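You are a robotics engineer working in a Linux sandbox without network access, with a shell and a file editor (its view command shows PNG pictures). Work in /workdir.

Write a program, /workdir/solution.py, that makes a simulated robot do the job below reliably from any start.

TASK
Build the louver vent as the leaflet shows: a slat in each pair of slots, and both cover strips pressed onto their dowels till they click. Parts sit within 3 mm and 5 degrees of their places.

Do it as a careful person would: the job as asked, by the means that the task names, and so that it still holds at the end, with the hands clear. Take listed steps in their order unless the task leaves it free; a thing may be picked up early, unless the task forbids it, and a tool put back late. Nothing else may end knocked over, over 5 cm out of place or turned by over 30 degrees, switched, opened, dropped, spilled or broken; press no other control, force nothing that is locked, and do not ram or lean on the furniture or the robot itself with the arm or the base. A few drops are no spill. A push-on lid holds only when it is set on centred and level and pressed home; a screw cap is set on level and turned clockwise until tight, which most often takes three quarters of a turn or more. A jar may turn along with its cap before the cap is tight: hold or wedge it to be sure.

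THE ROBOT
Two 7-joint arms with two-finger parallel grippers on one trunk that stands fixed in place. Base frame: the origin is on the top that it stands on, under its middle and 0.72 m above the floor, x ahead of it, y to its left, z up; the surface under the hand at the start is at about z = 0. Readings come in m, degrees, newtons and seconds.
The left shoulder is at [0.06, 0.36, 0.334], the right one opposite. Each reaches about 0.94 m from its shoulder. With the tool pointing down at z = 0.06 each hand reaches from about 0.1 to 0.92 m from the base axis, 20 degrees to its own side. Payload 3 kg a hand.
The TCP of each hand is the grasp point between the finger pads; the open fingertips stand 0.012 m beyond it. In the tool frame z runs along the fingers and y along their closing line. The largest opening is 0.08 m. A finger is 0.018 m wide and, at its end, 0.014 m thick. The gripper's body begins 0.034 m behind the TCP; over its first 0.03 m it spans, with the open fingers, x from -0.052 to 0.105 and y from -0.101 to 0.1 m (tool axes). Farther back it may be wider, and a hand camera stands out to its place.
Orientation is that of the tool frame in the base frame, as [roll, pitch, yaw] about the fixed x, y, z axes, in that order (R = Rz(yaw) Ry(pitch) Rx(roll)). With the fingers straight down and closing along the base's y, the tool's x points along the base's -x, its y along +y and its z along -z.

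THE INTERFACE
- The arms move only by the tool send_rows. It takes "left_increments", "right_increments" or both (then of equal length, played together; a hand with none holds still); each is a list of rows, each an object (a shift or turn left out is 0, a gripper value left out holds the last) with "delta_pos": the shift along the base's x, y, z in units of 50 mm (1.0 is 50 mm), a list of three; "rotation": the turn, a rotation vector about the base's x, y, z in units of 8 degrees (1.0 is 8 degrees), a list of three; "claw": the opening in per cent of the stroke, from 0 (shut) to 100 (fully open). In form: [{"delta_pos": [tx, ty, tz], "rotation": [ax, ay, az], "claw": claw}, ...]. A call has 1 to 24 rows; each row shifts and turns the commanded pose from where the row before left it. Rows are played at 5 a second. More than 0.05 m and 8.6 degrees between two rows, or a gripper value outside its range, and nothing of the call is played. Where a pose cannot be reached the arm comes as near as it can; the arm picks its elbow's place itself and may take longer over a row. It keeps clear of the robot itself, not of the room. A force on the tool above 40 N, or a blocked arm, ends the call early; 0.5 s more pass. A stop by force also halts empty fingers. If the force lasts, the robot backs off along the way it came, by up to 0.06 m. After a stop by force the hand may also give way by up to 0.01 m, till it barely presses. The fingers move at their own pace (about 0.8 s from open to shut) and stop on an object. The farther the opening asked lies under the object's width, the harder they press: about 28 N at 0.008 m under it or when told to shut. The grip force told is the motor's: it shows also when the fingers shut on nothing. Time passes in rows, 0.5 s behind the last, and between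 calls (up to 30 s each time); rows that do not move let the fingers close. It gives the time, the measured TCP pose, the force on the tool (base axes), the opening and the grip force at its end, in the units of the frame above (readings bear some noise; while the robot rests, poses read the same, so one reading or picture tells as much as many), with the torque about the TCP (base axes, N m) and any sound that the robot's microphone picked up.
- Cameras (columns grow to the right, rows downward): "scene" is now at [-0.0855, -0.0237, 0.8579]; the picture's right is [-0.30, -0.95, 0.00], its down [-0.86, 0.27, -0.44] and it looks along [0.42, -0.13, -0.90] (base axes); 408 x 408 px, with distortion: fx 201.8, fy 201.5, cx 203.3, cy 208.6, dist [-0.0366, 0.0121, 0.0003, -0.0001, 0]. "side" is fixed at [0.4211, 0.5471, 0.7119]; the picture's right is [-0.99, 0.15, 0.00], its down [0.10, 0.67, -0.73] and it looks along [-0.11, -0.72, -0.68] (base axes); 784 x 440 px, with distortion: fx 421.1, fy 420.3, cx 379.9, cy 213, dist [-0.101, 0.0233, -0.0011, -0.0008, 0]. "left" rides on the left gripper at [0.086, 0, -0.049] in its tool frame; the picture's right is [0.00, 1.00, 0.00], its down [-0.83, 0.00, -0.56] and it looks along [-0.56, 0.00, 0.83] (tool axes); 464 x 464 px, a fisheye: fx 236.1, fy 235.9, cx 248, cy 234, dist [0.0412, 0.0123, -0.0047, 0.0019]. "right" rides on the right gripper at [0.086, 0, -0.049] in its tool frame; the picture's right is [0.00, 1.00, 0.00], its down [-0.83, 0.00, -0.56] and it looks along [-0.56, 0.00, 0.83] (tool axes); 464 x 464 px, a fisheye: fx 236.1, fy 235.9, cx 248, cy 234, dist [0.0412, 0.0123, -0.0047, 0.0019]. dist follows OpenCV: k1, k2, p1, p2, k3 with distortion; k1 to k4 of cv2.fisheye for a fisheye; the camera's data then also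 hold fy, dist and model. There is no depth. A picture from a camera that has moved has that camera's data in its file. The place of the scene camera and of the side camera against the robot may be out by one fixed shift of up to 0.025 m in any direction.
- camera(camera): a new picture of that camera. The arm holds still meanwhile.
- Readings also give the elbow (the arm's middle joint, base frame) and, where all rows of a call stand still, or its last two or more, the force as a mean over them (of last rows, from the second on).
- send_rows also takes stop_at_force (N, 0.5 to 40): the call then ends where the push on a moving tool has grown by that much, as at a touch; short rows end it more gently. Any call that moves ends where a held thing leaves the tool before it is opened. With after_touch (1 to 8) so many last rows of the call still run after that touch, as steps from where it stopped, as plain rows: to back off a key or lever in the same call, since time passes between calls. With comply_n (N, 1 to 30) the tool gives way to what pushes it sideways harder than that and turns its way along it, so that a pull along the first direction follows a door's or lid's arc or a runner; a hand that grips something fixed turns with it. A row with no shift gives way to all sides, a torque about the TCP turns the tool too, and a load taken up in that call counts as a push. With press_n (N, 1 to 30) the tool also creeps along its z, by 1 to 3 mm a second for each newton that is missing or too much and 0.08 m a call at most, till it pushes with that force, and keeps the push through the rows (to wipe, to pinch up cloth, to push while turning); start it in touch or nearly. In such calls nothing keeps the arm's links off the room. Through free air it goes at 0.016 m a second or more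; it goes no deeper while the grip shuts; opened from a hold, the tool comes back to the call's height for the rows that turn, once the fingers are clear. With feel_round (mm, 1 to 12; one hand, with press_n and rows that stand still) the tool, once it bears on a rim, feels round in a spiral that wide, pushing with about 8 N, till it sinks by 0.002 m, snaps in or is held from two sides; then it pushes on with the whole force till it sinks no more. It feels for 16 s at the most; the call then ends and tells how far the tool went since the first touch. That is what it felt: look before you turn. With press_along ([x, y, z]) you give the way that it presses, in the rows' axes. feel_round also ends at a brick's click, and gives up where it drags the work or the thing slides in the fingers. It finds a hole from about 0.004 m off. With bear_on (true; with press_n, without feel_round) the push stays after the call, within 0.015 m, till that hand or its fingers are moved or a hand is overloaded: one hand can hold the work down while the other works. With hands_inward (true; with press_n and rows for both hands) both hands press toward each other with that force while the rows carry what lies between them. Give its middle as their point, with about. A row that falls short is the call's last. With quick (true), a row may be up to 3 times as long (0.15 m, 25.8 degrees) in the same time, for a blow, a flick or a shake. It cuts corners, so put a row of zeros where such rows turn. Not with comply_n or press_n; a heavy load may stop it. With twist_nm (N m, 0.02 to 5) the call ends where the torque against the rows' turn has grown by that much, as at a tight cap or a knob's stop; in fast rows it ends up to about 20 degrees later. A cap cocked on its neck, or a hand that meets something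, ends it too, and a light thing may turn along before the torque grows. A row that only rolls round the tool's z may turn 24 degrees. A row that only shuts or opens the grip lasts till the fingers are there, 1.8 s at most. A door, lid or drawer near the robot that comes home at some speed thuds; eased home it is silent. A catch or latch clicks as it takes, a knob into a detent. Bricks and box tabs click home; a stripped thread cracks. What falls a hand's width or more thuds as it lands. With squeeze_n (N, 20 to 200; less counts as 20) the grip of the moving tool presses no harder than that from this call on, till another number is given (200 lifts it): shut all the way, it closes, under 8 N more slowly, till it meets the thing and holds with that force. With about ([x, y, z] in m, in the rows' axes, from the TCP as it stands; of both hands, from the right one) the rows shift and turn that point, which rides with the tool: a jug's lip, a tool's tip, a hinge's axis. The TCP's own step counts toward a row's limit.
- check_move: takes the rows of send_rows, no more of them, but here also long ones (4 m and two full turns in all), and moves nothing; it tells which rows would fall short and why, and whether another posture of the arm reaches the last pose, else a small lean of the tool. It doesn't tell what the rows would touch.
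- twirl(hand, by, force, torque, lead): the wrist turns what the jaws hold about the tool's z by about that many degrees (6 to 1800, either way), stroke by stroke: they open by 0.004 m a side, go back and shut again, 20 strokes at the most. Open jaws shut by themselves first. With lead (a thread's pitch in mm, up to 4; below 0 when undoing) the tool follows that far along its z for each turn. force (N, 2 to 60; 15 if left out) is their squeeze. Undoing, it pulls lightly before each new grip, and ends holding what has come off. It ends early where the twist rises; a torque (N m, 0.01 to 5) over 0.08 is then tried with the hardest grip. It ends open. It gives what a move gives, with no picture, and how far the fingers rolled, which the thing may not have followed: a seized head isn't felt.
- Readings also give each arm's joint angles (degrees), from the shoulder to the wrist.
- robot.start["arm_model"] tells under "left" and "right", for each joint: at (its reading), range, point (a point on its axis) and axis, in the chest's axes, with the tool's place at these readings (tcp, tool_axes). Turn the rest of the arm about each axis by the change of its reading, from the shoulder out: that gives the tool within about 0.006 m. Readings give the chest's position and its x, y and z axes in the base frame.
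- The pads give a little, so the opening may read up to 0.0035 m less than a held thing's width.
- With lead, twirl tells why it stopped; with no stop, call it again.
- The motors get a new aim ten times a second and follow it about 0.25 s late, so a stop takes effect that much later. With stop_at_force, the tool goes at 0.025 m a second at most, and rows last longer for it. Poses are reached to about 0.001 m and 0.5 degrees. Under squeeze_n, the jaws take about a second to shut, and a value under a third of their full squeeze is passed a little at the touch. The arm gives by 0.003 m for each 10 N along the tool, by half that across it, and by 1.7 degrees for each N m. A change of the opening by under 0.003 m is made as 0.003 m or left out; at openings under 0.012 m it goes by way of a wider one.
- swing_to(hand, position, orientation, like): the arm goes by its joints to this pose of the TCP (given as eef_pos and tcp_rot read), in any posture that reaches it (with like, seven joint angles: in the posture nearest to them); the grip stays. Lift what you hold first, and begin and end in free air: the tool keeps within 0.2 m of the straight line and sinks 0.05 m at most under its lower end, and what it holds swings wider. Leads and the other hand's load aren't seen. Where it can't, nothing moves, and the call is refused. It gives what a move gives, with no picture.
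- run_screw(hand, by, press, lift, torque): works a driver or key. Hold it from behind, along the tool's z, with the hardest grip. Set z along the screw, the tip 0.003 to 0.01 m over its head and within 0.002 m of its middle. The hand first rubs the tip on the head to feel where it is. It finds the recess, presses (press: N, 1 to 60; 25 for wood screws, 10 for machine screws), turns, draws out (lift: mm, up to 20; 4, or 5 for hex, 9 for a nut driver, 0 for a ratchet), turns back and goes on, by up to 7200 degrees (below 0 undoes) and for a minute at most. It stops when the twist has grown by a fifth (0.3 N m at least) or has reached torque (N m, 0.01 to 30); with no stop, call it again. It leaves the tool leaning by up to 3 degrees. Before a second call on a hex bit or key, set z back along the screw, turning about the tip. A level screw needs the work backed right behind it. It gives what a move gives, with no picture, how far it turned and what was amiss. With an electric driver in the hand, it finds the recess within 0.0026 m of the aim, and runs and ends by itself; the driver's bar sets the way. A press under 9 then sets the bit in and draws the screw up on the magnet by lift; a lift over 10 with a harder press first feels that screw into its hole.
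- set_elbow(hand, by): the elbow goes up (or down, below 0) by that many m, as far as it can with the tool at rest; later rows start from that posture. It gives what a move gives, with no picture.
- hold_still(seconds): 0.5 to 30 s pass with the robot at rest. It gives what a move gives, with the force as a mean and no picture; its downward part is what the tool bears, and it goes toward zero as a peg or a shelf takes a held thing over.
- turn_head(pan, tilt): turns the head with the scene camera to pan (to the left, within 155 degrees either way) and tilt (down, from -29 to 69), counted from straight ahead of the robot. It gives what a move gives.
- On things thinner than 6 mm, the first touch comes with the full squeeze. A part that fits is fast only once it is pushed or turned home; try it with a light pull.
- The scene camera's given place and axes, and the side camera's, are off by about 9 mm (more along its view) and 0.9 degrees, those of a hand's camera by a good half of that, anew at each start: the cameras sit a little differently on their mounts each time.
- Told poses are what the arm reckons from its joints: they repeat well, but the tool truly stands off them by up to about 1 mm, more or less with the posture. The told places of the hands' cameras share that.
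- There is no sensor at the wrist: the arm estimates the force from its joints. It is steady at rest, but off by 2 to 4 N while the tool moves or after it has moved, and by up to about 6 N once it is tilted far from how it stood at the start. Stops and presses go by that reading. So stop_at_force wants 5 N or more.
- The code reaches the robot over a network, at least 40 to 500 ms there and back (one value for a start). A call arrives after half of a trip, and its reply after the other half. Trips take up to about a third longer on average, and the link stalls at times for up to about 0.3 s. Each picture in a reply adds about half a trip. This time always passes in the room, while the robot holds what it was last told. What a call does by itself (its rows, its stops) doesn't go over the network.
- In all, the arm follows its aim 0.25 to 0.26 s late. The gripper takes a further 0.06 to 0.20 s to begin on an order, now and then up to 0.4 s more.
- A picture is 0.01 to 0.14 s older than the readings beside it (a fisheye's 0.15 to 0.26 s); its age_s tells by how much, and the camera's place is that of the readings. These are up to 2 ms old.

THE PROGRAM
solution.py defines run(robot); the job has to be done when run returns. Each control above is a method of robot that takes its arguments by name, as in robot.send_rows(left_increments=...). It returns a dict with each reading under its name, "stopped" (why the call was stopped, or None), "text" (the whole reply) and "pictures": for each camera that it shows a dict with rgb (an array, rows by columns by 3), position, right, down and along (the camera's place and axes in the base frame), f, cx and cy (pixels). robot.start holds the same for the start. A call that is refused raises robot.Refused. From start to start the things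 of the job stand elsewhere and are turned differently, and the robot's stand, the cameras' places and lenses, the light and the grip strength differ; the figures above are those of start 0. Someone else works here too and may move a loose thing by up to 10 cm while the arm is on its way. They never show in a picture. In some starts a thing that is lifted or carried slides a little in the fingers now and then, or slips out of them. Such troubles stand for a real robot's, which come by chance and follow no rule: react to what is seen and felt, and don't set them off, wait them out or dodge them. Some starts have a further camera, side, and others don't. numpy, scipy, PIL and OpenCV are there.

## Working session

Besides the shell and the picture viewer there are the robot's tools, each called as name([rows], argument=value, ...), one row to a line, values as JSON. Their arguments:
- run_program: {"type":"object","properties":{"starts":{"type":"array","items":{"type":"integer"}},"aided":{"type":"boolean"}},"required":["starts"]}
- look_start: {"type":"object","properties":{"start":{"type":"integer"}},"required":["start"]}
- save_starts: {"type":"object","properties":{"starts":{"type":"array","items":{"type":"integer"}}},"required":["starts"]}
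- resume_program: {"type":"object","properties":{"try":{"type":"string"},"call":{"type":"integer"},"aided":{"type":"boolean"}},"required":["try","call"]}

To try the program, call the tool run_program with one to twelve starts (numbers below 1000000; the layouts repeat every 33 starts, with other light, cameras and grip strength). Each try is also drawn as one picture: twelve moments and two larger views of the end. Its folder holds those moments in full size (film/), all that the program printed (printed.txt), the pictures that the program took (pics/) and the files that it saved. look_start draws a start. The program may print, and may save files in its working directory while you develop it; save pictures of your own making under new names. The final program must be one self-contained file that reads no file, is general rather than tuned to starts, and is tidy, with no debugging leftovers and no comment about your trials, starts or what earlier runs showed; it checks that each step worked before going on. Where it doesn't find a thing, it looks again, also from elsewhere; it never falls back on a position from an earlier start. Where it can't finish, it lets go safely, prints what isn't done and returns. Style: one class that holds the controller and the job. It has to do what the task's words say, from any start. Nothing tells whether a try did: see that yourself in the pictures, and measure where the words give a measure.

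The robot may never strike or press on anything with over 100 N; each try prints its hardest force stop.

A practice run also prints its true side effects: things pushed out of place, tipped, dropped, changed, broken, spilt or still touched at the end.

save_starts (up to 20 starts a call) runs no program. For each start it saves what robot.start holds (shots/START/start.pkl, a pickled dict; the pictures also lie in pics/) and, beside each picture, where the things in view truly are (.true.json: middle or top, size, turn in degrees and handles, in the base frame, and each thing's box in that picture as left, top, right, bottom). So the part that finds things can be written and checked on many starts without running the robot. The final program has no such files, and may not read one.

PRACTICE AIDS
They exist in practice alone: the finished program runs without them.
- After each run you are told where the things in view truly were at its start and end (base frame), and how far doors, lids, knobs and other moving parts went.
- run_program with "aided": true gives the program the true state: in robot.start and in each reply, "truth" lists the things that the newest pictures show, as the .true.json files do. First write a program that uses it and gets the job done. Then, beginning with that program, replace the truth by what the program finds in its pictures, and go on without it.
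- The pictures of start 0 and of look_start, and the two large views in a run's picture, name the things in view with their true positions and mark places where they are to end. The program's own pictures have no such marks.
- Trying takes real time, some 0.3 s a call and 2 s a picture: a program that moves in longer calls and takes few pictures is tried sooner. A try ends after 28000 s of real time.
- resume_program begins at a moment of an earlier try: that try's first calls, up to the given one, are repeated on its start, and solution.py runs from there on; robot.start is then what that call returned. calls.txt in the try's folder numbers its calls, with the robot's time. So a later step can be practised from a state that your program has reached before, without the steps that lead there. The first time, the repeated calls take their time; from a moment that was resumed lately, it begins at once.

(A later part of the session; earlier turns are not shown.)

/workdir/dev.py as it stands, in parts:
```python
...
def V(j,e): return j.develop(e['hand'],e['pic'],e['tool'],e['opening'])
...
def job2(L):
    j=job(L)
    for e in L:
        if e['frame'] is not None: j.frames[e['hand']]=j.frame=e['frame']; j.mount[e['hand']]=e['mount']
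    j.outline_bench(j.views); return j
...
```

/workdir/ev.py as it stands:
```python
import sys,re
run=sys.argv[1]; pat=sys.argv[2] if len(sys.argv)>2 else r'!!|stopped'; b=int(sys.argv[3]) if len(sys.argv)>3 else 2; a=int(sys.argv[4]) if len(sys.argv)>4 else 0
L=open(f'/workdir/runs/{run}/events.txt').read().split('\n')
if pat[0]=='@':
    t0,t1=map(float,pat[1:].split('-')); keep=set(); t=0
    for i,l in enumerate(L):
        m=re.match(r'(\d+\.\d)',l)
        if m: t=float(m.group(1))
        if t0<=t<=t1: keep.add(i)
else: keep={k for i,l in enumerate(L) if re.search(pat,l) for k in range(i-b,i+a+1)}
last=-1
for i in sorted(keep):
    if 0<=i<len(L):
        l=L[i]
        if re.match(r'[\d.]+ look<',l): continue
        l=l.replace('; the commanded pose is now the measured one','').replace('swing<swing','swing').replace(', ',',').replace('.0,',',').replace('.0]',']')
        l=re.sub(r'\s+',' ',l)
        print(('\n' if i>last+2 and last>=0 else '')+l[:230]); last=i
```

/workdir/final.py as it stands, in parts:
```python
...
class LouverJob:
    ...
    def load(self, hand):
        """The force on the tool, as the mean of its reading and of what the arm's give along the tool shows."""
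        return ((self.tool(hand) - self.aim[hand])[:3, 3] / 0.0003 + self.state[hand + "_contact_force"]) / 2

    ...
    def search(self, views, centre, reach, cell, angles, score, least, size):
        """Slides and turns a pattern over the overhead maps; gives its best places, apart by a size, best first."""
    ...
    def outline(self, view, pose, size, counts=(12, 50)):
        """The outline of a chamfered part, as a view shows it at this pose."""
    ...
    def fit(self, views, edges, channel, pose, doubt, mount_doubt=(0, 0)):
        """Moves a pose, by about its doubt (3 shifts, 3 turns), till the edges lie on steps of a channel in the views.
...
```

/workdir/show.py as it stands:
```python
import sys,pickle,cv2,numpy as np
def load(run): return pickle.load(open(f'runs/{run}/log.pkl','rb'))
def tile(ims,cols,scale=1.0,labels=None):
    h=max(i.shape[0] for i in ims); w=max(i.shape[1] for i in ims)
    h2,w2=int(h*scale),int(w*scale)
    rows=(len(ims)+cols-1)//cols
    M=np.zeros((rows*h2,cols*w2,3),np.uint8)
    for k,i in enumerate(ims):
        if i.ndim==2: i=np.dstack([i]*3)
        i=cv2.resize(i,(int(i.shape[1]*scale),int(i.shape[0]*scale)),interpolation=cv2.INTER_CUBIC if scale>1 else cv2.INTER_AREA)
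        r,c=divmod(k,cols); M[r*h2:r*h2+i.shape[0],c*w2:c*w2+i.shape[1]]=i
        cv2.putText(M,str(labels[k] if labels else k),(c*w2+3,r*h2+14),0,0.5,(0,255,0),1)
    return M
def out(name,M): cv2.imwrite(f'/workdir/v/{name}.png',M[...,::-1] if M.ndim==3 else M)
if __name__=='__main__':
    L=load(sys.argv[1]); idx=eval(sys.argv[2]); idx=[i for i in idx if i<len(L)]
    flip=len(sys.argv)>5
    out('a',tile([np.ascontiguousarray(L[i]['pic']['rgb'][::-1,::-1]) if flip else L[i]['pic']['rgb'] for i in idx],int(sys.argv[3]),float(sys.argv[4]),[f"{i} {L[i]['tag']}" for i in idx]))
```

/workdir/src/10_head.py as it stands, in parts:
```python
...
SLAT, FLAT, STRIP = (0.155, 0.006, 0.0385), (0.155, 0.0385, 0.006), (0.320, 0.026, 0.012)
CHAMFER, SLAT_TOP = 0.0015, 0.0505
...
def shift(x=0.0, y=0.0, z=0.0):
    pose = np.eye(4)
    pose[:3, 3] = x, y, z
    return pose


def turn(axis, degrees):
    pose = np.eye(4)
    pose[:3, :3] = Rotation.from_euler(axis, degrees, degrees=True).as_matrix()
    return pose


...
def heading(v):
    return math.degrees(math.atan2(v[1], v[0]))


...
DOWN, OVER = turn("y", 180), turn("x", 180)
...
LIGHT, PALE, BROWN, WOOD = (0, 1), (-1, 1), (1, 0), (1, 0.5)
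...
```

```bash
cd /workdir && python3 show.py 060_start184 '[145,150,164,89,88,154]' 3 1 && cat src/40_vision.py
```

```text
    # ---------------------------------------------------------------- pictures

    def look(self, hand):
        """A new picture from a hand, once that has stood still for longer than a picture is old."""
        self.send(hand, [{}])
        picture = self.robot.camera(camera=hand)["pictures"][hand]
        return self.develop(hand, picture, self.tool(hand), self.opening(hand))

    def develop(self, hand, picture, tool, opening):
        """Maps of how red (like the bench), brown (like a slat), light and yellow a picture is, and where clear."""
        view = SimpleNamespace(hand=hand, tool=tool, lens=picture, rgb=picture["rgb"].astype(np.float32))
        rows, columns = np.indices(view.rgb.shape[:2])
        across, down = (columns - picture["cx"]) / picture["f"], (rows - picture["cy"]) / picture["fy"]
        view.clear = ((np.hypot(across, down) < 1.07) & (down < 0.70 - 0.23 * across ** 2)).astype(np.uint8)
        for side in (-1, 1):
            for near, far, top, bottom in ((0.0, 0.016, -0.007, 0.012), (0.008, 0.029, -0.040, -0.006)):
                finger = (-0.01, 0.01), side * (opening / 2 + np.array([near, far])), (top, bottom)
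                self.hide(view, carry(tool, list(itertools.product(*finger))))
        r, g, b = np.log(cv2.GaussianBlur(view.rgb, (0, 0), 0.7) + 6).transpose(2, 0, 1)
        red, brown = r - 2 * g + b, g - b
        if hand not in self.bench_colour:
            bench = (view.clear > 0) & (red > np.percentile(red[view.clear > 0], 75))
            self.bench_colour[hand] = np.median(red[bench]), np.median(brown[bench])
        bench_red, bench_brown = self.bench_colour[hand]
        view.red, view.brown, view.light = 1 + (red - bench_red) / 0.45, (brown - bench_brown) / 0.35, g
        view.tone = np.dstack([0.5 * view.red, 0.7 * view.brown, view.light])
        view.yellow = ((cv2.blur(view.brown, (3, 3)) > 1.25) & (view.light > np.median(view.light))).astype(np.uint8)
        return view

    def hide(self, view, corners):
        outline = cv2.convexHull(np.round(self.project(view, corners)).astype(np.int32))
        cv2.fillConvexPoly(view.clear, outline, 0)
        cv2.polylines(view.clear, [outline], True, 0, 5)

    def camera(self, view):
        return view.tool @ self.mount[view.hand]

    def project(self, view, points, camera=None):
        local = carry(inv(self.camera(view) if camera is None else camera), points)
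        radius = np.hypot(local[..., 0], local[..., 1]) + 1e-12
        angle, lens = np.arctan2(radius, local[..., 2]), view.lens
        bent = angle * np.polyval([*lens["dist"][::-1], 1], np.minimum(angle, 1.4) ** 2)
        return local[..., :2] * (bent / radius)[..., None] * (lens["f"], lens["fy"]) + (lens["cx"], lens["cy"])

    @staticmethod
    def sample(image, pixels):
        pixels = pixels.astype(np.float32)
        return cv2.remap(image, pixels[..., 0], pixels[..., 1], cv2.INTER_LINEAR)

    def visible(self, view, pixels):
        return self.sample(view.clear, pixels[None])[0] > 0

    # ---------------------------------------------------------------- finding things by their colours

    def overhead(self, views, centre, size, cell):
        """The views' maps laid out on a level square round a centre; the nearest camera counts most."""
        steps = (np.arange(size) - (size - 1) / 2) * cell
        points = centre + np.stack([*np.meshgrid(steps, steps), np.zeros((size, size))], axis=-1)
        total, weights = 0, 1e-9
        for view in views:
            pixels = self.project(view, points)
            distance = np.linalg.norm(points - self.camera(view)[:3, 3], axis=-1, keepdims=True)
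            weight = self.sample(view.clear, pixels)[..., None] * distance ** -12
            brown = np.clip(view.brown, 0, 1) * (1 - cv2.dilate(view.yellow, np.ones((7, 7))))
            maps = [np.clip(view.red, 0, 1), brown, view.light, np.ones_like(view.red)]
            total, weights = total + weight * self.sample(np.dstack(maps), pixels), weights + weight
        return (total / weights).astype(np.float32)

    def search(self, views, centre, reach, cell, angles, score, least, size):
        """Slides and turns a pattern over the overhead maps; gives its best places, apart by a size, best first."""
        inner, margin = 2 * round(reach / cell) + 1, round((size[0] / 2 + 0.04) / cell)
        count = inner + 2 * margin
        maps, middle, found = self.overhead(views, centre, count, cell), (count - 1) / 2, []
        for angle in angles:
            turned = cv2.warpAffine(maps, cv2.getRotationMatrix2D((middle, middle), angle, 1), (count, count))

            @functools.cache
            def means(length, width):
                sums = cv2.split(cv2.blur(turned, tuple(2 * int(side / cell / 2) + 1 for side in (length, width))))
                return [total / (sums[3] + 1e-3) for total in sums[:3]] + [sums[3]]

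            def patch(length, width, along=0.0, across=0.0):
                row, column = margin + round(across / cell), margin + round(along / cell)
                window = np.s_[row:row + inner, column:column + inner]
                red, brown, light, seen = (mean[window] for mean in means(length, width))
                return SimpleNamespace(red=red, brown=brown, light=light, seen=seen)

            scores = score(patch)
            for row, column in np.argwhere((scores > least) & (scores == cv2.dilate(scores, np.ones((7, 7))))) + margin:
                if math.hypot(row - middle, column - middle) * cell < reach:
                    place = shift(*centre) @ turn("z", angle) @ shift((column - middle) * cell, (row - middle) * cell)
                    found.append((float(scores[row - margin, column - margin]), place))
        kept = []
        for _, place in sorted(found, key=lambda item: -item[0]):
            if not any((np.abs(carry(inv(other), place[:3, 3])[:2]) < size).all() for other in kept):
                kept.append(place)
        return kept

    @staticmethod
    def frame_score(patch):
        sides = [patch(0.32, 0.028, across=s * 0.098) for s in (-1, 1)]
        sides += [patch(0.028, 0.18, along=s * 0.168) for s in (-1, 1)]
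        worst = np.max([side.red + 1 - side.seen for side in sides], axis=0)
        return patch(0.26, 0.12).red - worst - np.mean([side.red for side in sides], axis=0)

    @staticmethod
    def leaflet_score(patch):
        third, end = LEAFLET[1] / 3, LEAFLET[1] / 2
        foot = [patch(third, 0.02, along, 0.012).light - patch(third, 0.008, along, -0.008).light
                for along in (-third, 0, third)]
        ends = [patch(0.02, 0.02, s * (end - 0.015), 0.012).light - patch(0.02, 0.02, s * (end + 0.018), 0.012).light
                for s in (-1, 1)]
        return np.mean(np.minimum(foot, 1), axis=0) + np.mean(np.minimum(ends, 1), axis=0)

    @staticmethod
    def stand_score(patch):
        parts = [patch(0.07, 0.045, along, across) for along in (-0.035, 0.035) for across in (-0.022, 0.022)]
        return np.min([np.minimum(part.brown, 1 - part.red) * part.seen for part in parts], axis=0)

    @staticmethod
    def strip_score(patch):
        def step(inner, outer):
            return np.clip(inner.light - outer.light, -0.6, 0.6) * np.minimum(inner.seen, outer.seen)

        thirds = []
        for along in (-0.105, 0.0, 0.105):
            top = patch(0.105, 0.021, along)
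            sides = [step(top, patch(0.105, 0.004, along, s * 0.019)) for s in (-1, 1)]
            thirds.append((np.min(sides, axis=0) + np.mean(sides, axis=0)) / 2 - 0.5 * top.brown - top.red)
        ends = [step(patch(0.012, 0.018, s * 0.152), patch(0.012, 0.018, s * 0.169)) for s in (-1, 1)]
        return (np.min(thirds, axis=0) + np.mean(thirds, axis=0)) / 2 + 0.3 * np.sum(ends, axis=0)

    @staticmethod
    def holes_score(patch):
        def darkness(along):
            hole, round_it = patch(0.004, 0.004, along), ((0.008, 0), (-0.008, 0), (0, 0.008), (0, -0.008))
            rim = np.min([patch(0.004, 0.004, along + x, y).light for x, y in round_it], axis=0)
            return (rim - hole.light) * hole.seen

        holes = darkness(-DOWEL_X), darkness(DOWEL_X)
        return np.sum(holes, axis=0) * (np.min(holes, axis=0) > 0.1)

    @staticmethod
    def slat_score(patch):
        def wood(p):
            return np.exp(p.light) * p.brown

        top = wood(patch(0.15, 0.004)) + 5
        ridge = [1 - wood(patch(0.15, 0.002, across=s * 0.006)) / top for s in (-1, 1)]
        tips = [(wood(patch(0.008, 0.004, s * 0.072)) - wood(patch(0.008, 0.004, s * 0.084))) / top for s in (-1, 1)]
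        brown = np.min([patch(0.05, 0.004, along).brown for along in (-0.05, 0.0, 0.05)], axis=0)
        shape = np.min(ridge, axis=0) + np.mean(ridge, axis=0) + np.clip(tips, -1, 1).mean(axis=0)
        return np.minimum(brown, 0.8) * shape

    @staticmethod
    def lying_score(size, patch):
        def step(inner, outer):
            change = np.abs(inner.light - outer.light) + np.abs(inner.brown - outer.brown)
            return np.minimum(change + outer.red - inner.red, 0.6)

        x, y = size[0] / 2, size[1] / 2
        steps = [step(*(patch(0.6 * x, 0.004, along * x, s * (y + gap)) for gap in (-0.006, 0.005)))
                 for along in (-0.65, 0, 0.65) for s in (-1, 1)]
        steps += [step(*(patch(0.004, y, s * (x + gap)) for gap in (-0.01, 0.008))) for s in (-1, 1)]
        middle = patch(1.8 * x, y)
        off_colour = np.maximum(0.6 - middle.brown if size == FLAT else middle.brown - 0.3, 0)
        return (np.mean(steps, axis=0) - middle.red - off_colour) * middle.seen

    # ---------------------------------------------------------------- measuring things by their edges

    @staticmethod
    def edge(start, end, count, inward):
        """Points of a straight edge, each with the edge's direction and the side on which the part lies."""
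        start, along = np.array(start, float), np.subtract(end, start)
        return [(start + along * (i + 0.5) / count, along / np.linalg.norm(along), inward) for i in range(count)]

    def frame_edges(self):
        (x_out, y_out), (x_in, y_in), z, edges = FRAME_OUT, FRAME_IN, FRAME_TOP, []
        for s in (-1, 1):
            edges += self.edge((s * x_out, -y_out, z), (s * x_out, y_out, z), 30, (-s, 0, 0))
            edges += self.edge((-x_out, s * y_out, z), (x_out, s * y_out, z), 50, (0, -s, 0))
            edges += self.edge((s * x_in, -y_in, z), (s * x_in, y_in, z), 25, (s, 0, 0))
            for slot in range(SLOTS):
                high = FIRST_MOUTH - slot * SLOT_PITCH + MOUTH / 2
                low = high - MOUTH
                edges += self.edge((low - 0.002, s * y_in, z), (high - SLOT_PITCH + 0.002, s * y_in, z), 4, (0, s, 0))
                edges += self.edge((low + 0.0015, s * SLOT_BACK, z), (low + 0.005, s * SLOT_BACK, z), 2, (0, s, 0))
                for x, side in ((low, -1), (high, 1)):
                    edges += self.edge((x, s * (y_in + 0.002), z), (x, s * (SLOT_BACK - 0.002), z), 2, (side, 0, 0))
        return np.array(edges)

    def strip_edges(self):
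        x, y, edges = STRIP[0] / 2, STRIP[1] / 2, []
        for s in (-1, 1):
            edges += self.edge((-x, s * y, 0), (x, s * y, 0), 60, (0, -s, 0))
        for angle in np.linspace(0, 2 * np.pi, 24, endpoint=False):
            out = np.array([math.cos(angle), math.sin(angle), 0])
            edges.append((HOLE / 2 * out + (DOWEL_X, 0, 0), (-out[1], out[0], 0), out))
        return np.array(edges)

    def outline(self, view, pose, size, counts=(12, 50)):
        """The outline of a chamfered part, as a view shows it at this pose."""
        eye, edges = carry(inv(pose), self.camera(view)[:3, 3]), []
        for (axis, count), s in itertools.product(enumerate(counts), (-1, 1)):
            half, out, along = size[axis] / 2, s * np.eye(3)[axis], np.eye(3)[1 - axis] * (size[1 - axis] / 2 - CHAMFER)
            corners = (half - CHAMFER, 0), (half, CHAMFER), (half, size[2] - CHAMFER), (half - CHAMFER, size[2])
            reach, depth = max(corners, key=lambda corner: math.atan2(corner[0] - eye @ out, corner[1] - eye[2]))
            middle = reach * out + (0, 0, depth)
            edges += self.edge(middle - along, middle + along, count, -out)
        return np.array(edges)

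    def near_outline(self, view, pose, size):
        """The outline of a part without the end that lies away from the camera."""
        edges = self.outline(view, pose, size)
        return edges[edges[:, 2, 0] <= 0]

    def contrast(self, view, poses, edges, reach):
        """How much the colour changes within reach (pixels) across each edge point, for each of many poses."""
        points, along = (edges[:, k] @ poses[:, :3, :3].transpose(0, 2, 1) for k in (0, 1))
        points = points + poses[:, None, :3, 3]
        at = self.project(view, points)
        normals = (self.project(view, points + 1e-4 * along) - at)[..., ::-1] * (1, -1)
        normals *= reach / (np.linalg.norm(normals, axis=2, keepdims=True) + 1e-12)
        change = self.sample(view.tone, at + normals) - self.sample(view.tone, at - normals)
        return np.linalg.norm(change, axis=2) * self.sample(view.clear, at)

    def trace(self, view, image, pixels, normals, spans):
        """How far along its normal from each pixel the image steps up most, and whether it does so clearly."""
        steps = np.arange(-2 * math.ceil(spans.max()) - 7, 2 * math.ceil(spans.max()) + 8) / 2
        line, sideways = pixels[:, None] + steps[:, None] * normals[:, None], (normals[:, ::-1] * (1, -1))[:, None]

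        def rise(picture):
            profile = sum(self.sample(picture, line + k * sideways) for k in (-1, 0, 1)) / 3
            return profile[:, 4:] - profile[:, :-4]

        kind, colour, steps = rise(image), np.linalg.norm(rise(view.rgb), axis=2), steps[2:-2]
        clear = self.sample(view.clear, line)[:, 2:-2]
        best = np.argmax(kind * clear * np.exp(-(steps / spans[:, None]) ** 4), axis=1)
        colour = colour * (np.abs(steps - steps[best][:, None]) < 2.1)
        weight = np.maximum(colour - 0.6 * colour.max(axis=1, keepdims=True), 0) + 1e-9
        return (weight * steps).sum(axis=1) / weight.sum(axis=1), kind[np.arange(len(best)), best] > 0.06

    def fit(self, views, edges, channel, pose, doubt, mount_doubt=(0, 0)):
        """Moves a pose, by about its doubt (3 shifts, 3 turns), till the edges lie on steps of a channel in the views.

        Gives the pose, the change of the camera's mount and the share of the edges in sight that were met:
        of those along the model or of those across it, whichever is less.
        """
        scale = np.r_[doubt[:3], np.radians(doubt[3:]), [mount_doubt[0]] * 3, [math.radians(mount_doubt[1])] * 3]
        change, met = np.zeros(12), 0.0

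        def pixels(view, points, values):
            moved, remounted = nudge((values * scale).reshape(2, 6))
            return self.project(view, carry(pose @ moved, points), self.camera(view) @ remounted)

        for trust in (1.0, 0.7, 0.45, 0.3, 0.15, 0.07, 0.0, 0.0):
            found = []
            for view in views:
                points, along, inward = edges[self.visible(view, pixels(view, edges[:, 0], change))].transpose(1, 0, 2)
                if not len(points):
                    continue
                at = pixels(view, points, change)
                tangents, inner = (pixels(view, points + 1e-4 * way, change) - at for way in (along, inward))
                normals = tangents[:, ::-1] * (1, -1)
                normals *= np.sign((inner * normals).sum(axis=1, keepdims=True))
                normals /= np.linalg.norm(normals, axis=1, keepdims=True) + 1e-12
                slopes = np.stack([((pixels(view, points, change + 0.01 * unit) - at) * normals).sum(axis=1) * 100
                                   for unit in np.eye(12)], axis=1)
                spans = np.minimum(2.5 + 2.5 * trust * np.linalg.norm(slopes, axis=1), 70)
                misses, good = self.trace(view, channel[0] * view.brown + channel[1] * view.light, at, normals, spans)
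                found.append(np.column_stack([slopes, misses, spans, good, np.abs(inward[:, 0]) > 0.5]))
            if not found:
                break
            table = np.concatenate(found)
            slopes, (misses, spans, good, across), step = table[:, :12], table[:, 12:].T, np.zeros(12)
            for _ in range(8):
                weights = 0.1 * good / ((spans / 8) ** 2 + (misses - slopes @ step) ** 2)
                step = np.linalg.solve(slopes.T * weights @ slopes + np.eye(12), slopes.T * weights @ misses - change)
            hits = good * (np.abs(misses - slopes @ step) < 0.9)
            change, met = change + step, min(hits @ group / max(group.sum(), 6) for group in (across, 1 - across))
        return SimpleNamespace(pose=pose @ nudge((change * scale)[:6]), met=met, mount=nudge((change * scale)[6:]))

    def likeness(self, views, poses, size, reach):
        """How well each of many like poses of a lying part suits the views: steps all round it, plain wood within."""
        face = np.array(list(itertools.product(np.linspace(-0.47, 0.47, 9), (-0.38, 0, 0.38), [0]))) * size
        points, scores = face @ poses[:, :3, :3].transpose(0, 2, 1) + poses[:, None, :3, 3], []
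        for view in views:
            edges, pixels = self.outline(view, poses[0], size, (4, 12)), self.project(view, points)
            seen = self.visible(view, self.project(view, carry(poses[0], edges[:, 0]))).reshape(-1, 4).all(axis=1)
            if seen.sum() < 5:
                continue
            steps = np.minimum(self.contrast(view, poses, edges, reach), 0.6)
            steps = steps.reshape(len(poses), -1, 4).mean(axis=2)[:, seen]
            tones = self.sample(view.tone, pixels[:, self.visible(view, pixels[0])])
            uneven = np.linalg.norm((tones - np.median(tones, axis=1, keepdims=True)) * (1, 1, 0.5), axis=2)
            red, brown = tones[..., 0] / 0.5, tones[..., 1] / 0.7
            wood = (0.5, 1.25) if size == FLAT else (None, 0.35)
            off_colour = np.maximum(red - 0.3, 0) + np.abs(brown - np.clip(brown, *wood))
            scores.append(steps.mean(axis=1) + 0.5 * steps.min(axis=1) - (uneven + off_colour).mean(axis=1))
        sunk = np.minimum(points[..., 2].min(axis=1) - size[2] / 2, 0)
        return sum(scores) / max(len(scores), 2) + 50 * sunk

    def climb(self, views, size, pose):
        """The likest pose of a lying part near a rough one, as (likeness, pose), by ever finer random trials."""
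        poses, doubt = pose[None], (0.006, 0.004, 0.01, 0.3, 0.015 / size[0], 0.005 / size[0])
        for spread in np.geomspace(1, 0.04, 12):
            steps = self.chance.normal(size=(250, 6)) * spread * doubt
            trials = np.concatenate([poses, poses[self.chance.integers(len(poses), size=len(steps))] @ nudge(steps)])
            scores = self.likeness(views, trials, size, 1.2 + 4 * spread)
            poses = trials[np.argsort(-scores)[:12]]
        return float(scores.max()), poses[0]
```

View /workdir/v/a.png

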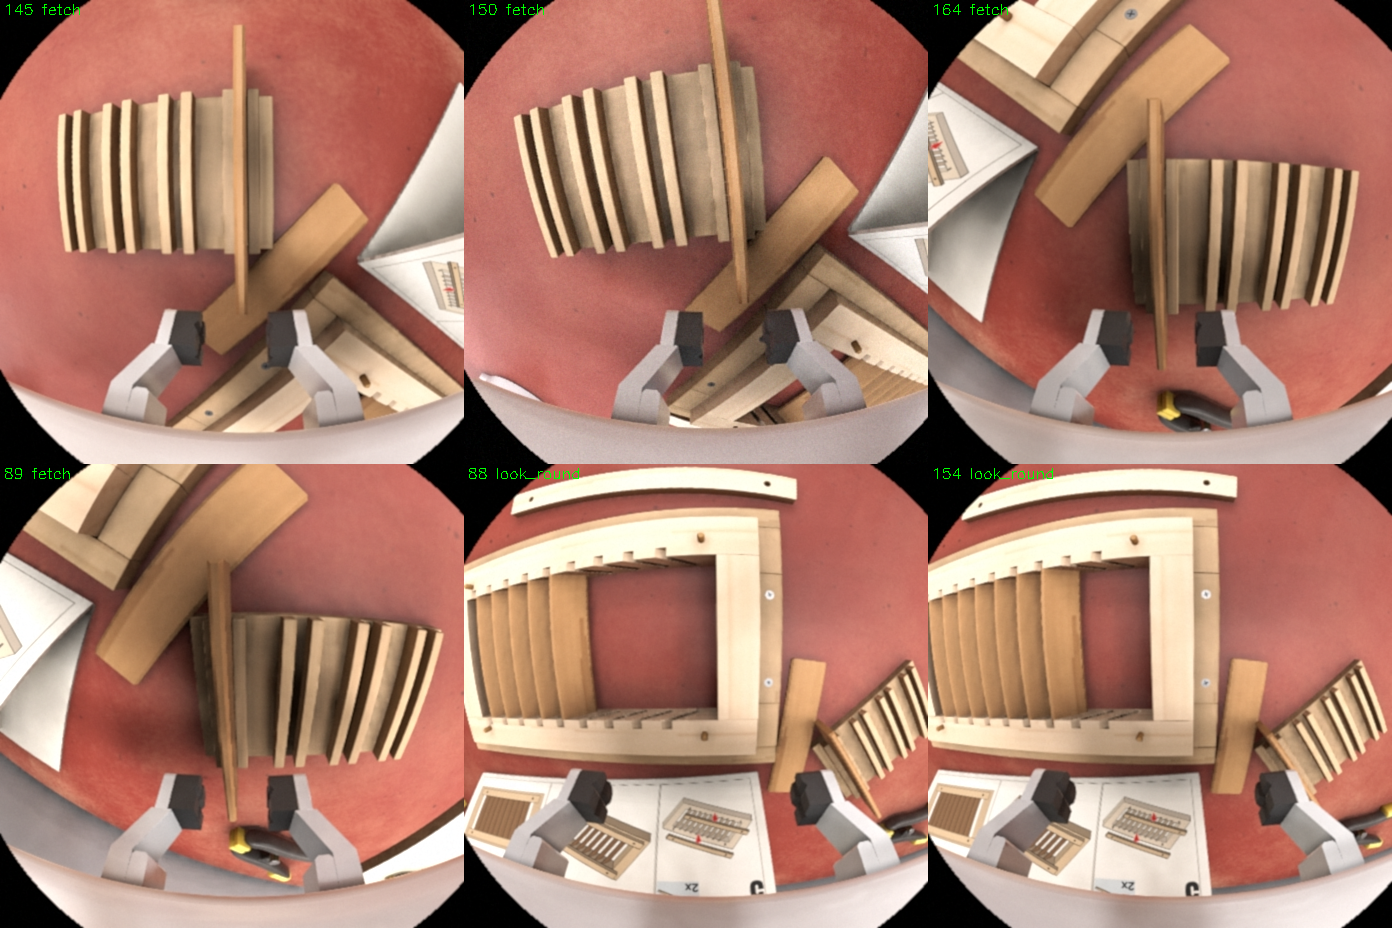

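```bash
cd /workdir && cat > q77.py <<'E'
from dev import *
L=load('060_start184'); j=job2(L)
for k in (89,145,150,159,164):
    e=L[k]; v=V(j,e); exp=shift(0.586,0.263,SLAT_TOP)@turn('z',39)@DOWN
    angles=heading(exp[:,0])+np.arange(-9,10,1.5)
    for least in (0.6,0.5,0.4,0.3,0.2):
        f=j.search([v],exp[:3,3],0.02,0.001,angles,j.slat_score,least,(0.13,0.025))
        if f: break
    print(k,least,[np.round(p[:2,3]*1e3) for p in f],[round(x[3],2) for x in e['fits']])
    for place in f[:1]:
        doubt=(0.002, 0.001, 0.0002, 0.05, 0.05, 1)
        for x in (0,-0.007,0.007):
            pose=place@OVER@shift(x); r=j.fit([v],j.outline(v,pose,SLAT),WOOD,pose,doubt); print('   ',round(r.met,2),np.round(r.pose[:2,3]*1e3,1))
E
python3 q77.py; cat src/10_head.py | sed -n 1,136p; python3 ev.py 060_start122 '!! HIT' 4 1 | cut -c1-250 | head -50
```

```text
89 0.6 [array([582., 261.])] [np.float64(0.29), np.float64(0.0), np.float64(0.17)]
    0.0 [584.4 261.9]
    0.5 [586.4 263.6]
    0.0 [577.4 256.2]
145 0.6 [array([584., 263.])] []
    0.5 [585.4 263.7]
    0.0 [588.1 265.9]
    0.0 [578.4 258.1]
150 0.6 [array([584., 262.])] []
    0.5 [581.9 260.2]
    0.0 [589.7 266.4]
    0.53 [580.8 259.3]
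159 0.6 [array([580., 259.])] []
    0.5 [578.9 258.6]
    0.0 [585.3 263.8]
    0.25 [577.3 257.3]
164 0.6 [array([571., 252.])] [np.float64(0.25), np.float64(0.0), np.float64(0.21)]
    0.25 [569. 250.]
    0.0 [577.1 256.6]
    0.25 [567.8 249.1]
"""Build the louver vent: nine slats into their slots, then two cover strips onto their dowels.

Poses are 4 x 4 matrices in the base frame, lengths are in m and angles in degrees.
The frame's x runs along its rails, toward the end that the slats lean to; its origin is on the bench.
A loose part's origin is the middle of its upper side, with x along it and z down, like the tool's.
"""
import functools
import itertools
import math
from types import SimpleNamespace

import cv2
import numpy as np
from scipy.spatial.transform import Rotation

HANDS = ("left", "right")

# The frame: half sizes outside and inside, its slots and its dowels.
FRAME_TOP, FRAME_OUT, FRAME_IN = 0.036, (0.177, 0.105), (0.142, 0.070)
SLOTS, SLOT_PITCH, FIRST_MOUTH, MOUTH, SLOT_BACK = 9, 0.028, 0.1275, 0.009, 0.078
DOWEL, DOWEL_X, DOWEL_Y, HOLE = (0.006, 0.006, 0.011), 0.130, 0.083, 0.0068
HOME_X, HOME_Z = 0.112, 0.020
# The parts (a slat on its edge, a slat lying flat, a cover strip): length, width along the closing line, height.
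SLAT, FLAT, STRIP = (0.155, 0.006, 0.0385), (0.155, 0.0385, 0.006), (0.320, 0.026, 0.012)
CHAMFER, SLAT_TOP = 0.0015, 0.0505
# The leaflet, which stands like a tent: the depth and the width of its foot, and the height of its sheets.
LEAFLET = (0.193, 0.42, 0.28)
# A spot on a part that the shut fingertips bear on, to drag it.
SPOT = (0.0, 0.0, 0.0)
# The hand: how far its fingertips stand beyond the TCP, the box of its body, and the outer end of its camera.
FINGERTIP, BODY, CAMERA_END = 0.012, ((-0.032, 0.032), (-0.101, 0.101), (-0.10, -0.034)), (0.105, 0, -0.049)
# The TCP's height when it carries a part, when the arm swings, when it surveys the bench and when it waits.
CARRY, SWING, SURVEY, PARK = 0.105, 0.125, 0.50, 0.66
# The middle of what the arms can reach, round which the bench is searched.
MIDDLE = (0.35, 0.0)


def shift(x=0.0, y=0.0, z=0.0):
    pose = np.eye(4)
    pose[:3, 3] = x, y, z
    return pose


def turn(axis, degrees):
    pose = np.eye(4)
    pose[:3, :3] = Rotation.from_euler(axis, degrees, degrees=True).as_matrix()
    return pose


def nudge(step):
    """The pose for a shift (m) followed by a rotation vector (rad), or a stack of such poses."""
    pose = np.tile(np.eye(4), (*step.shape[:-1], 1, 1))
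    pose[..., :3, 3], pose[..., :3, :3] = step[..., :3], Rotation.from_rotvec(step[..., 3:]).as_matrix()
    return pose


def rigid(columns, position):
    """The pose at a position whose axes are nearest to these columns."""
    u, _, vt = np.linalg.svd(np.stack(columns, axis=1))
    pose = shift(*position)
    pose[:3, :3] = u @ vt
    return pose


def carry(pose, points):
    return np.asarray(points, float) @ pose[:3, :3].T + pose[:3, 3]


def between(a, b):
    """The shift and the rotation vector (degrees) from pose a to pose b, in the base's axes."""
    return b[:3, 3] - a[:3, 3], Rotation.from_matrix(b[:3, :3] @ a[:3, :3].T).as_rotvec(degrees=True)


def stepped(pose, move, rotation):
    """A pose after a shift and a turn (degrees) along the base's axes."""
    result = shift(*(pose[:3, 3] + move))
    result[:3, :3] = Rotation.from_rotvec(rotation, degrees=True).as_matrix() @ pose[:3, :3]
    return result


def apart(a, b):
    return tuple(float(np.linalg.norm(v)) for v in between(a, b))


def raised(pose, dz):
    return shift(z=dz) @ pose


def at_height(pose, z):
    return raised(pose, z - pose[2, 3])


def level(pose, z):
    """The pose with the same place and heading at a height, with its z straight up."""
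    return shift(*pose[:2, 3], z) @ turn("z", heading(pose[:, 0]))


def block(pose, size):
    """Points that fill a box whose origin is the middle of its upper side."""
    spans = (-size[0] / 2, size[0] / 2), (-size[1] / 2, size[1] / 2), (0, size[2])
    grid = np.meshgrid(*(np.linspace(low, high, 2 + int((high - low) / 0.007)) for low, high in spans))
    return carry(pose, np.stack(grid, axis=-1).reshape(-1, 3))


def heading(v):
    return math.degrees(math.atan2(v[1], v[0]))


def best_of(fits):
    return max(fits, key=lambda fit: fit.met)


inv = np.linalg.inv
# Two ways to turn z down: with x reversed, and with x kept.
DOWN, OVER = turn("y", 180), turn("x", 180)
BODY_POINTS = np.array(list(itertools.product(*(np.linspace(*span, count) for span, count in zip(BODY, (3, 11, 3))))))
# Blends of (brown, light) in which the edges of a strip, the frame, a held slat and a slat in its stand show best.
LIGHT, PALE, BROWN, WOOD = (0, 1), (-1, 1), (1, 0), (1, 0.5)
# Ways to hold a part, as (cost, its pose in the tool's frame).
# Pitched and off-centre ones serve near a shoulder, and where only one end of a part stands out.
GRIPS = {
    SLAT: [(cost, turn("y", -pitch) @ shift(x, 0, -0.003))
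           for cost, x, pitch in ((0, 0, 0), (0.25, 0.01, 6), (0.5, 0.015, 12), (0.7, 0.02, 18), (1.2, 0.025, 24),
                                  (0.9, 0, -10), (4, -0.03, -8), (5, -0.05, -16), (6, 0.05, 16))],
    FLAT: [(cost + abs(pitch) / 25 + abs(roll) / 20,
            turn("y", -pitch) @ shift(side * x, 0, 0.007 - 0.00032 * abs(roll))
            @ turn("x", roll) @ shift(z=-FLAT[2] / 2))
           for cost, x in ((0, 0.05), (0.2, 0.058), (0.4, 0.066), (0, 0.012), (0, 0.032))
           for side, pitch, roll in itertools.product((-1, 1), (0, 15, -15), (0, 10, -10, 18, -18))],
    STRIP: [(abs(x - 0.05) * 15 + abs(pitch) / 25, turn("y", -pitch) @ shift(-x, 0, 0.0015 + 0.00016 * abs(pitch)))
            for x in (0.035, 0.05, 0.07, 0.085, 0.1) for pitch in (0, 10, 20, -10) if x > 0.04 or pitch > 0],
    SPOT: [(cost, turn("y", -pitch) @ shift(z=FINGERTIP) @ turn("z", yaw))
           for cost, pitch in ((0, 15), (0.3, 0)) for yaw in (0, 90)],
}
# How wide the fingers open for a part, and from how far the hand looks at it before it grips.
OPENING, HOVER = {SLAT: 0.026, FLAT: 0.047, STRIP: 0.034, SPOT: 0.0}, {SLAT: 0.04, FLAT: 0.06, STRIP: 0.06}
776.4 grip<slide<drag l [391.3,168.9,159.7] [-180,-20,179.7] F=[0.6,0.7,2.1] o=0.0 q=[20,-1,6,146,11,53,18] 
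779.1 swing<travel<slide l [360.1,276.3,125.3] [179.7,-14.9,83.4] F=[1.6,0.9,2] o=0.0 q=[17,-12,2,169,-30,29,-51] 
781.0 move<travel<slide l [361.3,276.4,32.5] [179.8,-15.1,83.8] F=[1.7,-0.3,1.6] o=0.0 q=[13,12,-1,161,-62,17,-23] 
783.5 move<slide<drag l [361.2,275.9,14.7] [179.9,-15.1,83.7] F=[0.5,-0.8,2.6] o=0.0 q=[14,17,-3,159,-68,15,-17] ['stopped in row 9 (left hand): the force on the tool passed its limit at 40 N (the readings are from after the stop)
!! HIT move<slide<drag
784.5 move<slide<drag l [361.2,276,15.5] [179.9,-15.1,83.8] F=[0.6,-0.4,2] o=0.0 q=[14,17,-3,159,-68,15,-18] 

1233.1 swing<travel<slide l [446.4,288.6,125.6] [-179.9,-0.1,179.7] F=[0.7,-1.5,2.3] o=0.0 q=[10,-1,0,158,0,24,10] 
1235.3 move<travel<slide l [551.8,288.4,37.7] [-179.9,-0.2,179.8] F=[1.4,-1.1,1.8] o=0.0 q=[8,26,0,136,1,18,8] 
1238.1 move<slide<drag l [552.7,288.3,18.2] [-179.9,-0.1,179.8] F=[1.2,-0.8,2] o=0.0 q=[8,29,0,135,1,16,8] ["stopped in row 9 (left hand): the force on the tool changed by as much as was asked; the commanded pose now lies on the r
1239.6 bear<slide<drag l [556.7,295.7,18.2] [-179.9,-0.1,179.7] F=[1.4,1.1,3.8] o=0.0002 q=[8,29,0,135,1,16,7] ['stopped in row 4 (left hand): the force on the tool passed its limit at 40 N (the readings are from after the stop)']
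!! HIT bear<slide<drag
1240.7 move<lift_off<slide l [557,295.6,48.1] [-179.9,0,179.7] F=[1.8,-1,1.3] o=0.0 q=[8,24,0,136,0,20,7] 

1279.5 swing<travel<slide l [446.6,290.3,125.2] [180,-0.2,179.2] F=[1,-0.9,2.9] o=0.0 q=[4,-1,7,158,0,24,9] 
1281.8 move<travel<slide l [553.5,289.8,38.2] [-180,0,179.2] F=[1.5,-0.7,2.7] o=0.0 q=[8,26,0,136,0,18,7] 
1284.5 move<slide<drag l [553.1,289.6,18.1] [-180,0,179.2] F=[1.2,0.6,4.1] o=0.0 q=[8,29,0,135,0,16,7] ["stopped in row 9 (left hand): the force on the tool changed by as much as was asked; the commanded pose now lies on the row's
1286.2 bear<slide<drag l [553.6,301.5,18.2] [-179.9,0.1,179.3] F=[2,-0.2,0.4] o=0.0 q=[7,29,0,135,0,16,6] ['stopped in row 4 (left hand): the force on the tool passed its limit at 40 N (the readings are from after the stop)']
!! HIT bear<slide<drag
1287.3 move<lift_off<slide l [553.4,301.1,48.4] [-179.9,0.1,179.2] F=[2.7,-1.2,2.1] o=0.0 q=[7,24,0,137,0,19,6] 

1433.7 swing<travel<slide l [446.1,307.3,124.9] [179.8,-15.1,-89] F=[1.7,-0.4,2.6] o=0.0 q=[10,-1,-4,157,35,26,66] 
1436.2 move<travel<slide l [579.1,306.1,37.8] [179.8,-15.1,-89.3] F=[1,-1.2,1.9] o=0.0 q=[4,28,2,130,36,25,63] 
1438.8 move<slide<drag l [579.5,306.7,20] [179.9,-15,-89.3] F=[0.6,-1.8,3.7] o=0.0 q=[3,31,2,129,37,23,61] ["stopped in row 9 (left hand): the force on the tool changed by as much as was asked; the commanded pose now lies on the r
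1442.3 bear<slide<drag l [607.4,359,14] [179.8,-15.1,-89.2] F=[1.5,-0.9,1.4] o=0.0 q=[-1,34,0,122,35,28,58] ['stopped in row 13 (left hand): the force on the tool passed its limit at 40 N (the readings are from after the stop)']
!! HIT bear<slide<drag
1443.4 move<lift_off<slide l [607.2,358,43.8] [179.8,-15,-89.3] F=[2.2,0,1.5] o=0.0 q=[0,30,-2,124,33,30,60] 

1483.7 swing<travel<slide l [446.9,307.1,125.2] [179.7,-15.2,-89.6] F=[1.5,0.2,1.3] o=0.0 q=[6,-1,1,157,35,27,65] 
1486.3 move<travel<slide l [554.7,306.9,37.8] [-180,-15.2,-89.4] F=[-0.1,-0.3,3] o=0.0 q=[2,26,3,134,38,23,60] 
1488.9 move<slide<drag l [555.1,307.4,19.8] [-180,-15.1,-89.4] F=[1.3,-0.5,3] o=0.0 q=[2,29,4,133,39,21,59] ["stopped in row 9 (left hand): the force on the tool changed by as much as was asked; the commanded pose now lies on the 
1494.1 bear<slide<drag l [637.6,355.1,14] [180,-15.1,-89.3] F=[-0.2,-0.9,1.1] o=0.0 q=[0,38,-1,116,33,30,61] ['stopped in row 19 (left hand): the force on the tool passed its limit at 40 N (the readings are from after the stop)']
!! HIT bear<slide<drag
1495.2 move<lift_off<slide l [637,354.7,44.2] [180,-15.1,-89.3] F=[1.8,0.6,0.9] o=0.0 q=[1,33,-2,118,32,33,63] 

1533.5 swing<travel<slide l [446.4,311.1,125.4] [179.9,-0.1,178.7] F=[1.7,-1.9,3.2] o=0.0 q=[10,-2,-3,158,0,24,6] 
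1535.8 move<travel<slide l [555.9,310.3,38.5] [180,-0.2,178.3] F=[1.1,0,1.2] o=0.0 q=[6,26,0,136,0,19,4] 
1538.5 move<slide<drag l [555.6,310.4,18.2] [180,-0.1,178.4] F=[1.8,-1.9,1.7] o=0.0 q=[6,29,0,135,0,16,4] ["stopped in row 9 (left hand): the force on the tool changed by as much as was asked; the commanded pose now lies on the ro
1540.0 bear<slide<drag l [558.9,316.9,18.2] [-179.9,-0.1,178.4] F=[2.8,0.4,2.3] o=0.0 q=[5,29,0,135,0,16,3] ['stopped in row 3 (left hand): the force on the tool passed its limit at 40 N (the readings are from after the stop)']
!! HIT bear<slide<drag
1541.1 move<lift_off<slide l [558.8,316.6,47.9] [-179.9,0,178.3] F=[1.7,0.2,2.2] o=0.0 q=[5,24,0,136,0,20,3] 

1632.3 swing<travel<slide l [446.4,317.4,125.2] [180,-14.9,-92.6] F=[3.3,-1.8,1.8] o=0.0 q=[-1,-1,6,157,34,28,62] 
1634.9 move<travel<slide l [579,317.3,41.3] [-180,-14.9,-92.9] F=[2,-1.2,2.7] o=0.0 q=[2,28,2,130,33,26,60] 
1637.9 move<slide<drag l [580,317.3,20] [-180,-14.9,-92.9] F=[1.1,-0.5,2.4] o=0.0 q=[1,31,2,128,35,24,59] ["stopped in row 10 (left hand): the force on the tool changed by as much as was asked; the commanded pose now lies on the r
1642.5 bear<slide<drag l [655.9,356.2,14.2] [179.9,-14.9,-92.8] F=[0.5,-1.7,3.9] o=0.0 q=[0,40,-1,112,30,33,60] ['stopped in row 17 (left hand): the force on the tool passed its limit at 40 N (the readings are from after the stop)
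!! HIT bear<slide<drag
1643.6 move<lift_off<slide l [655.9,355.4,43.7] [179.9,-14.9,-92.9] F=[2.4,0.4,2] o=0.0 q=[1,36,-2,113,29,35,62] 
```

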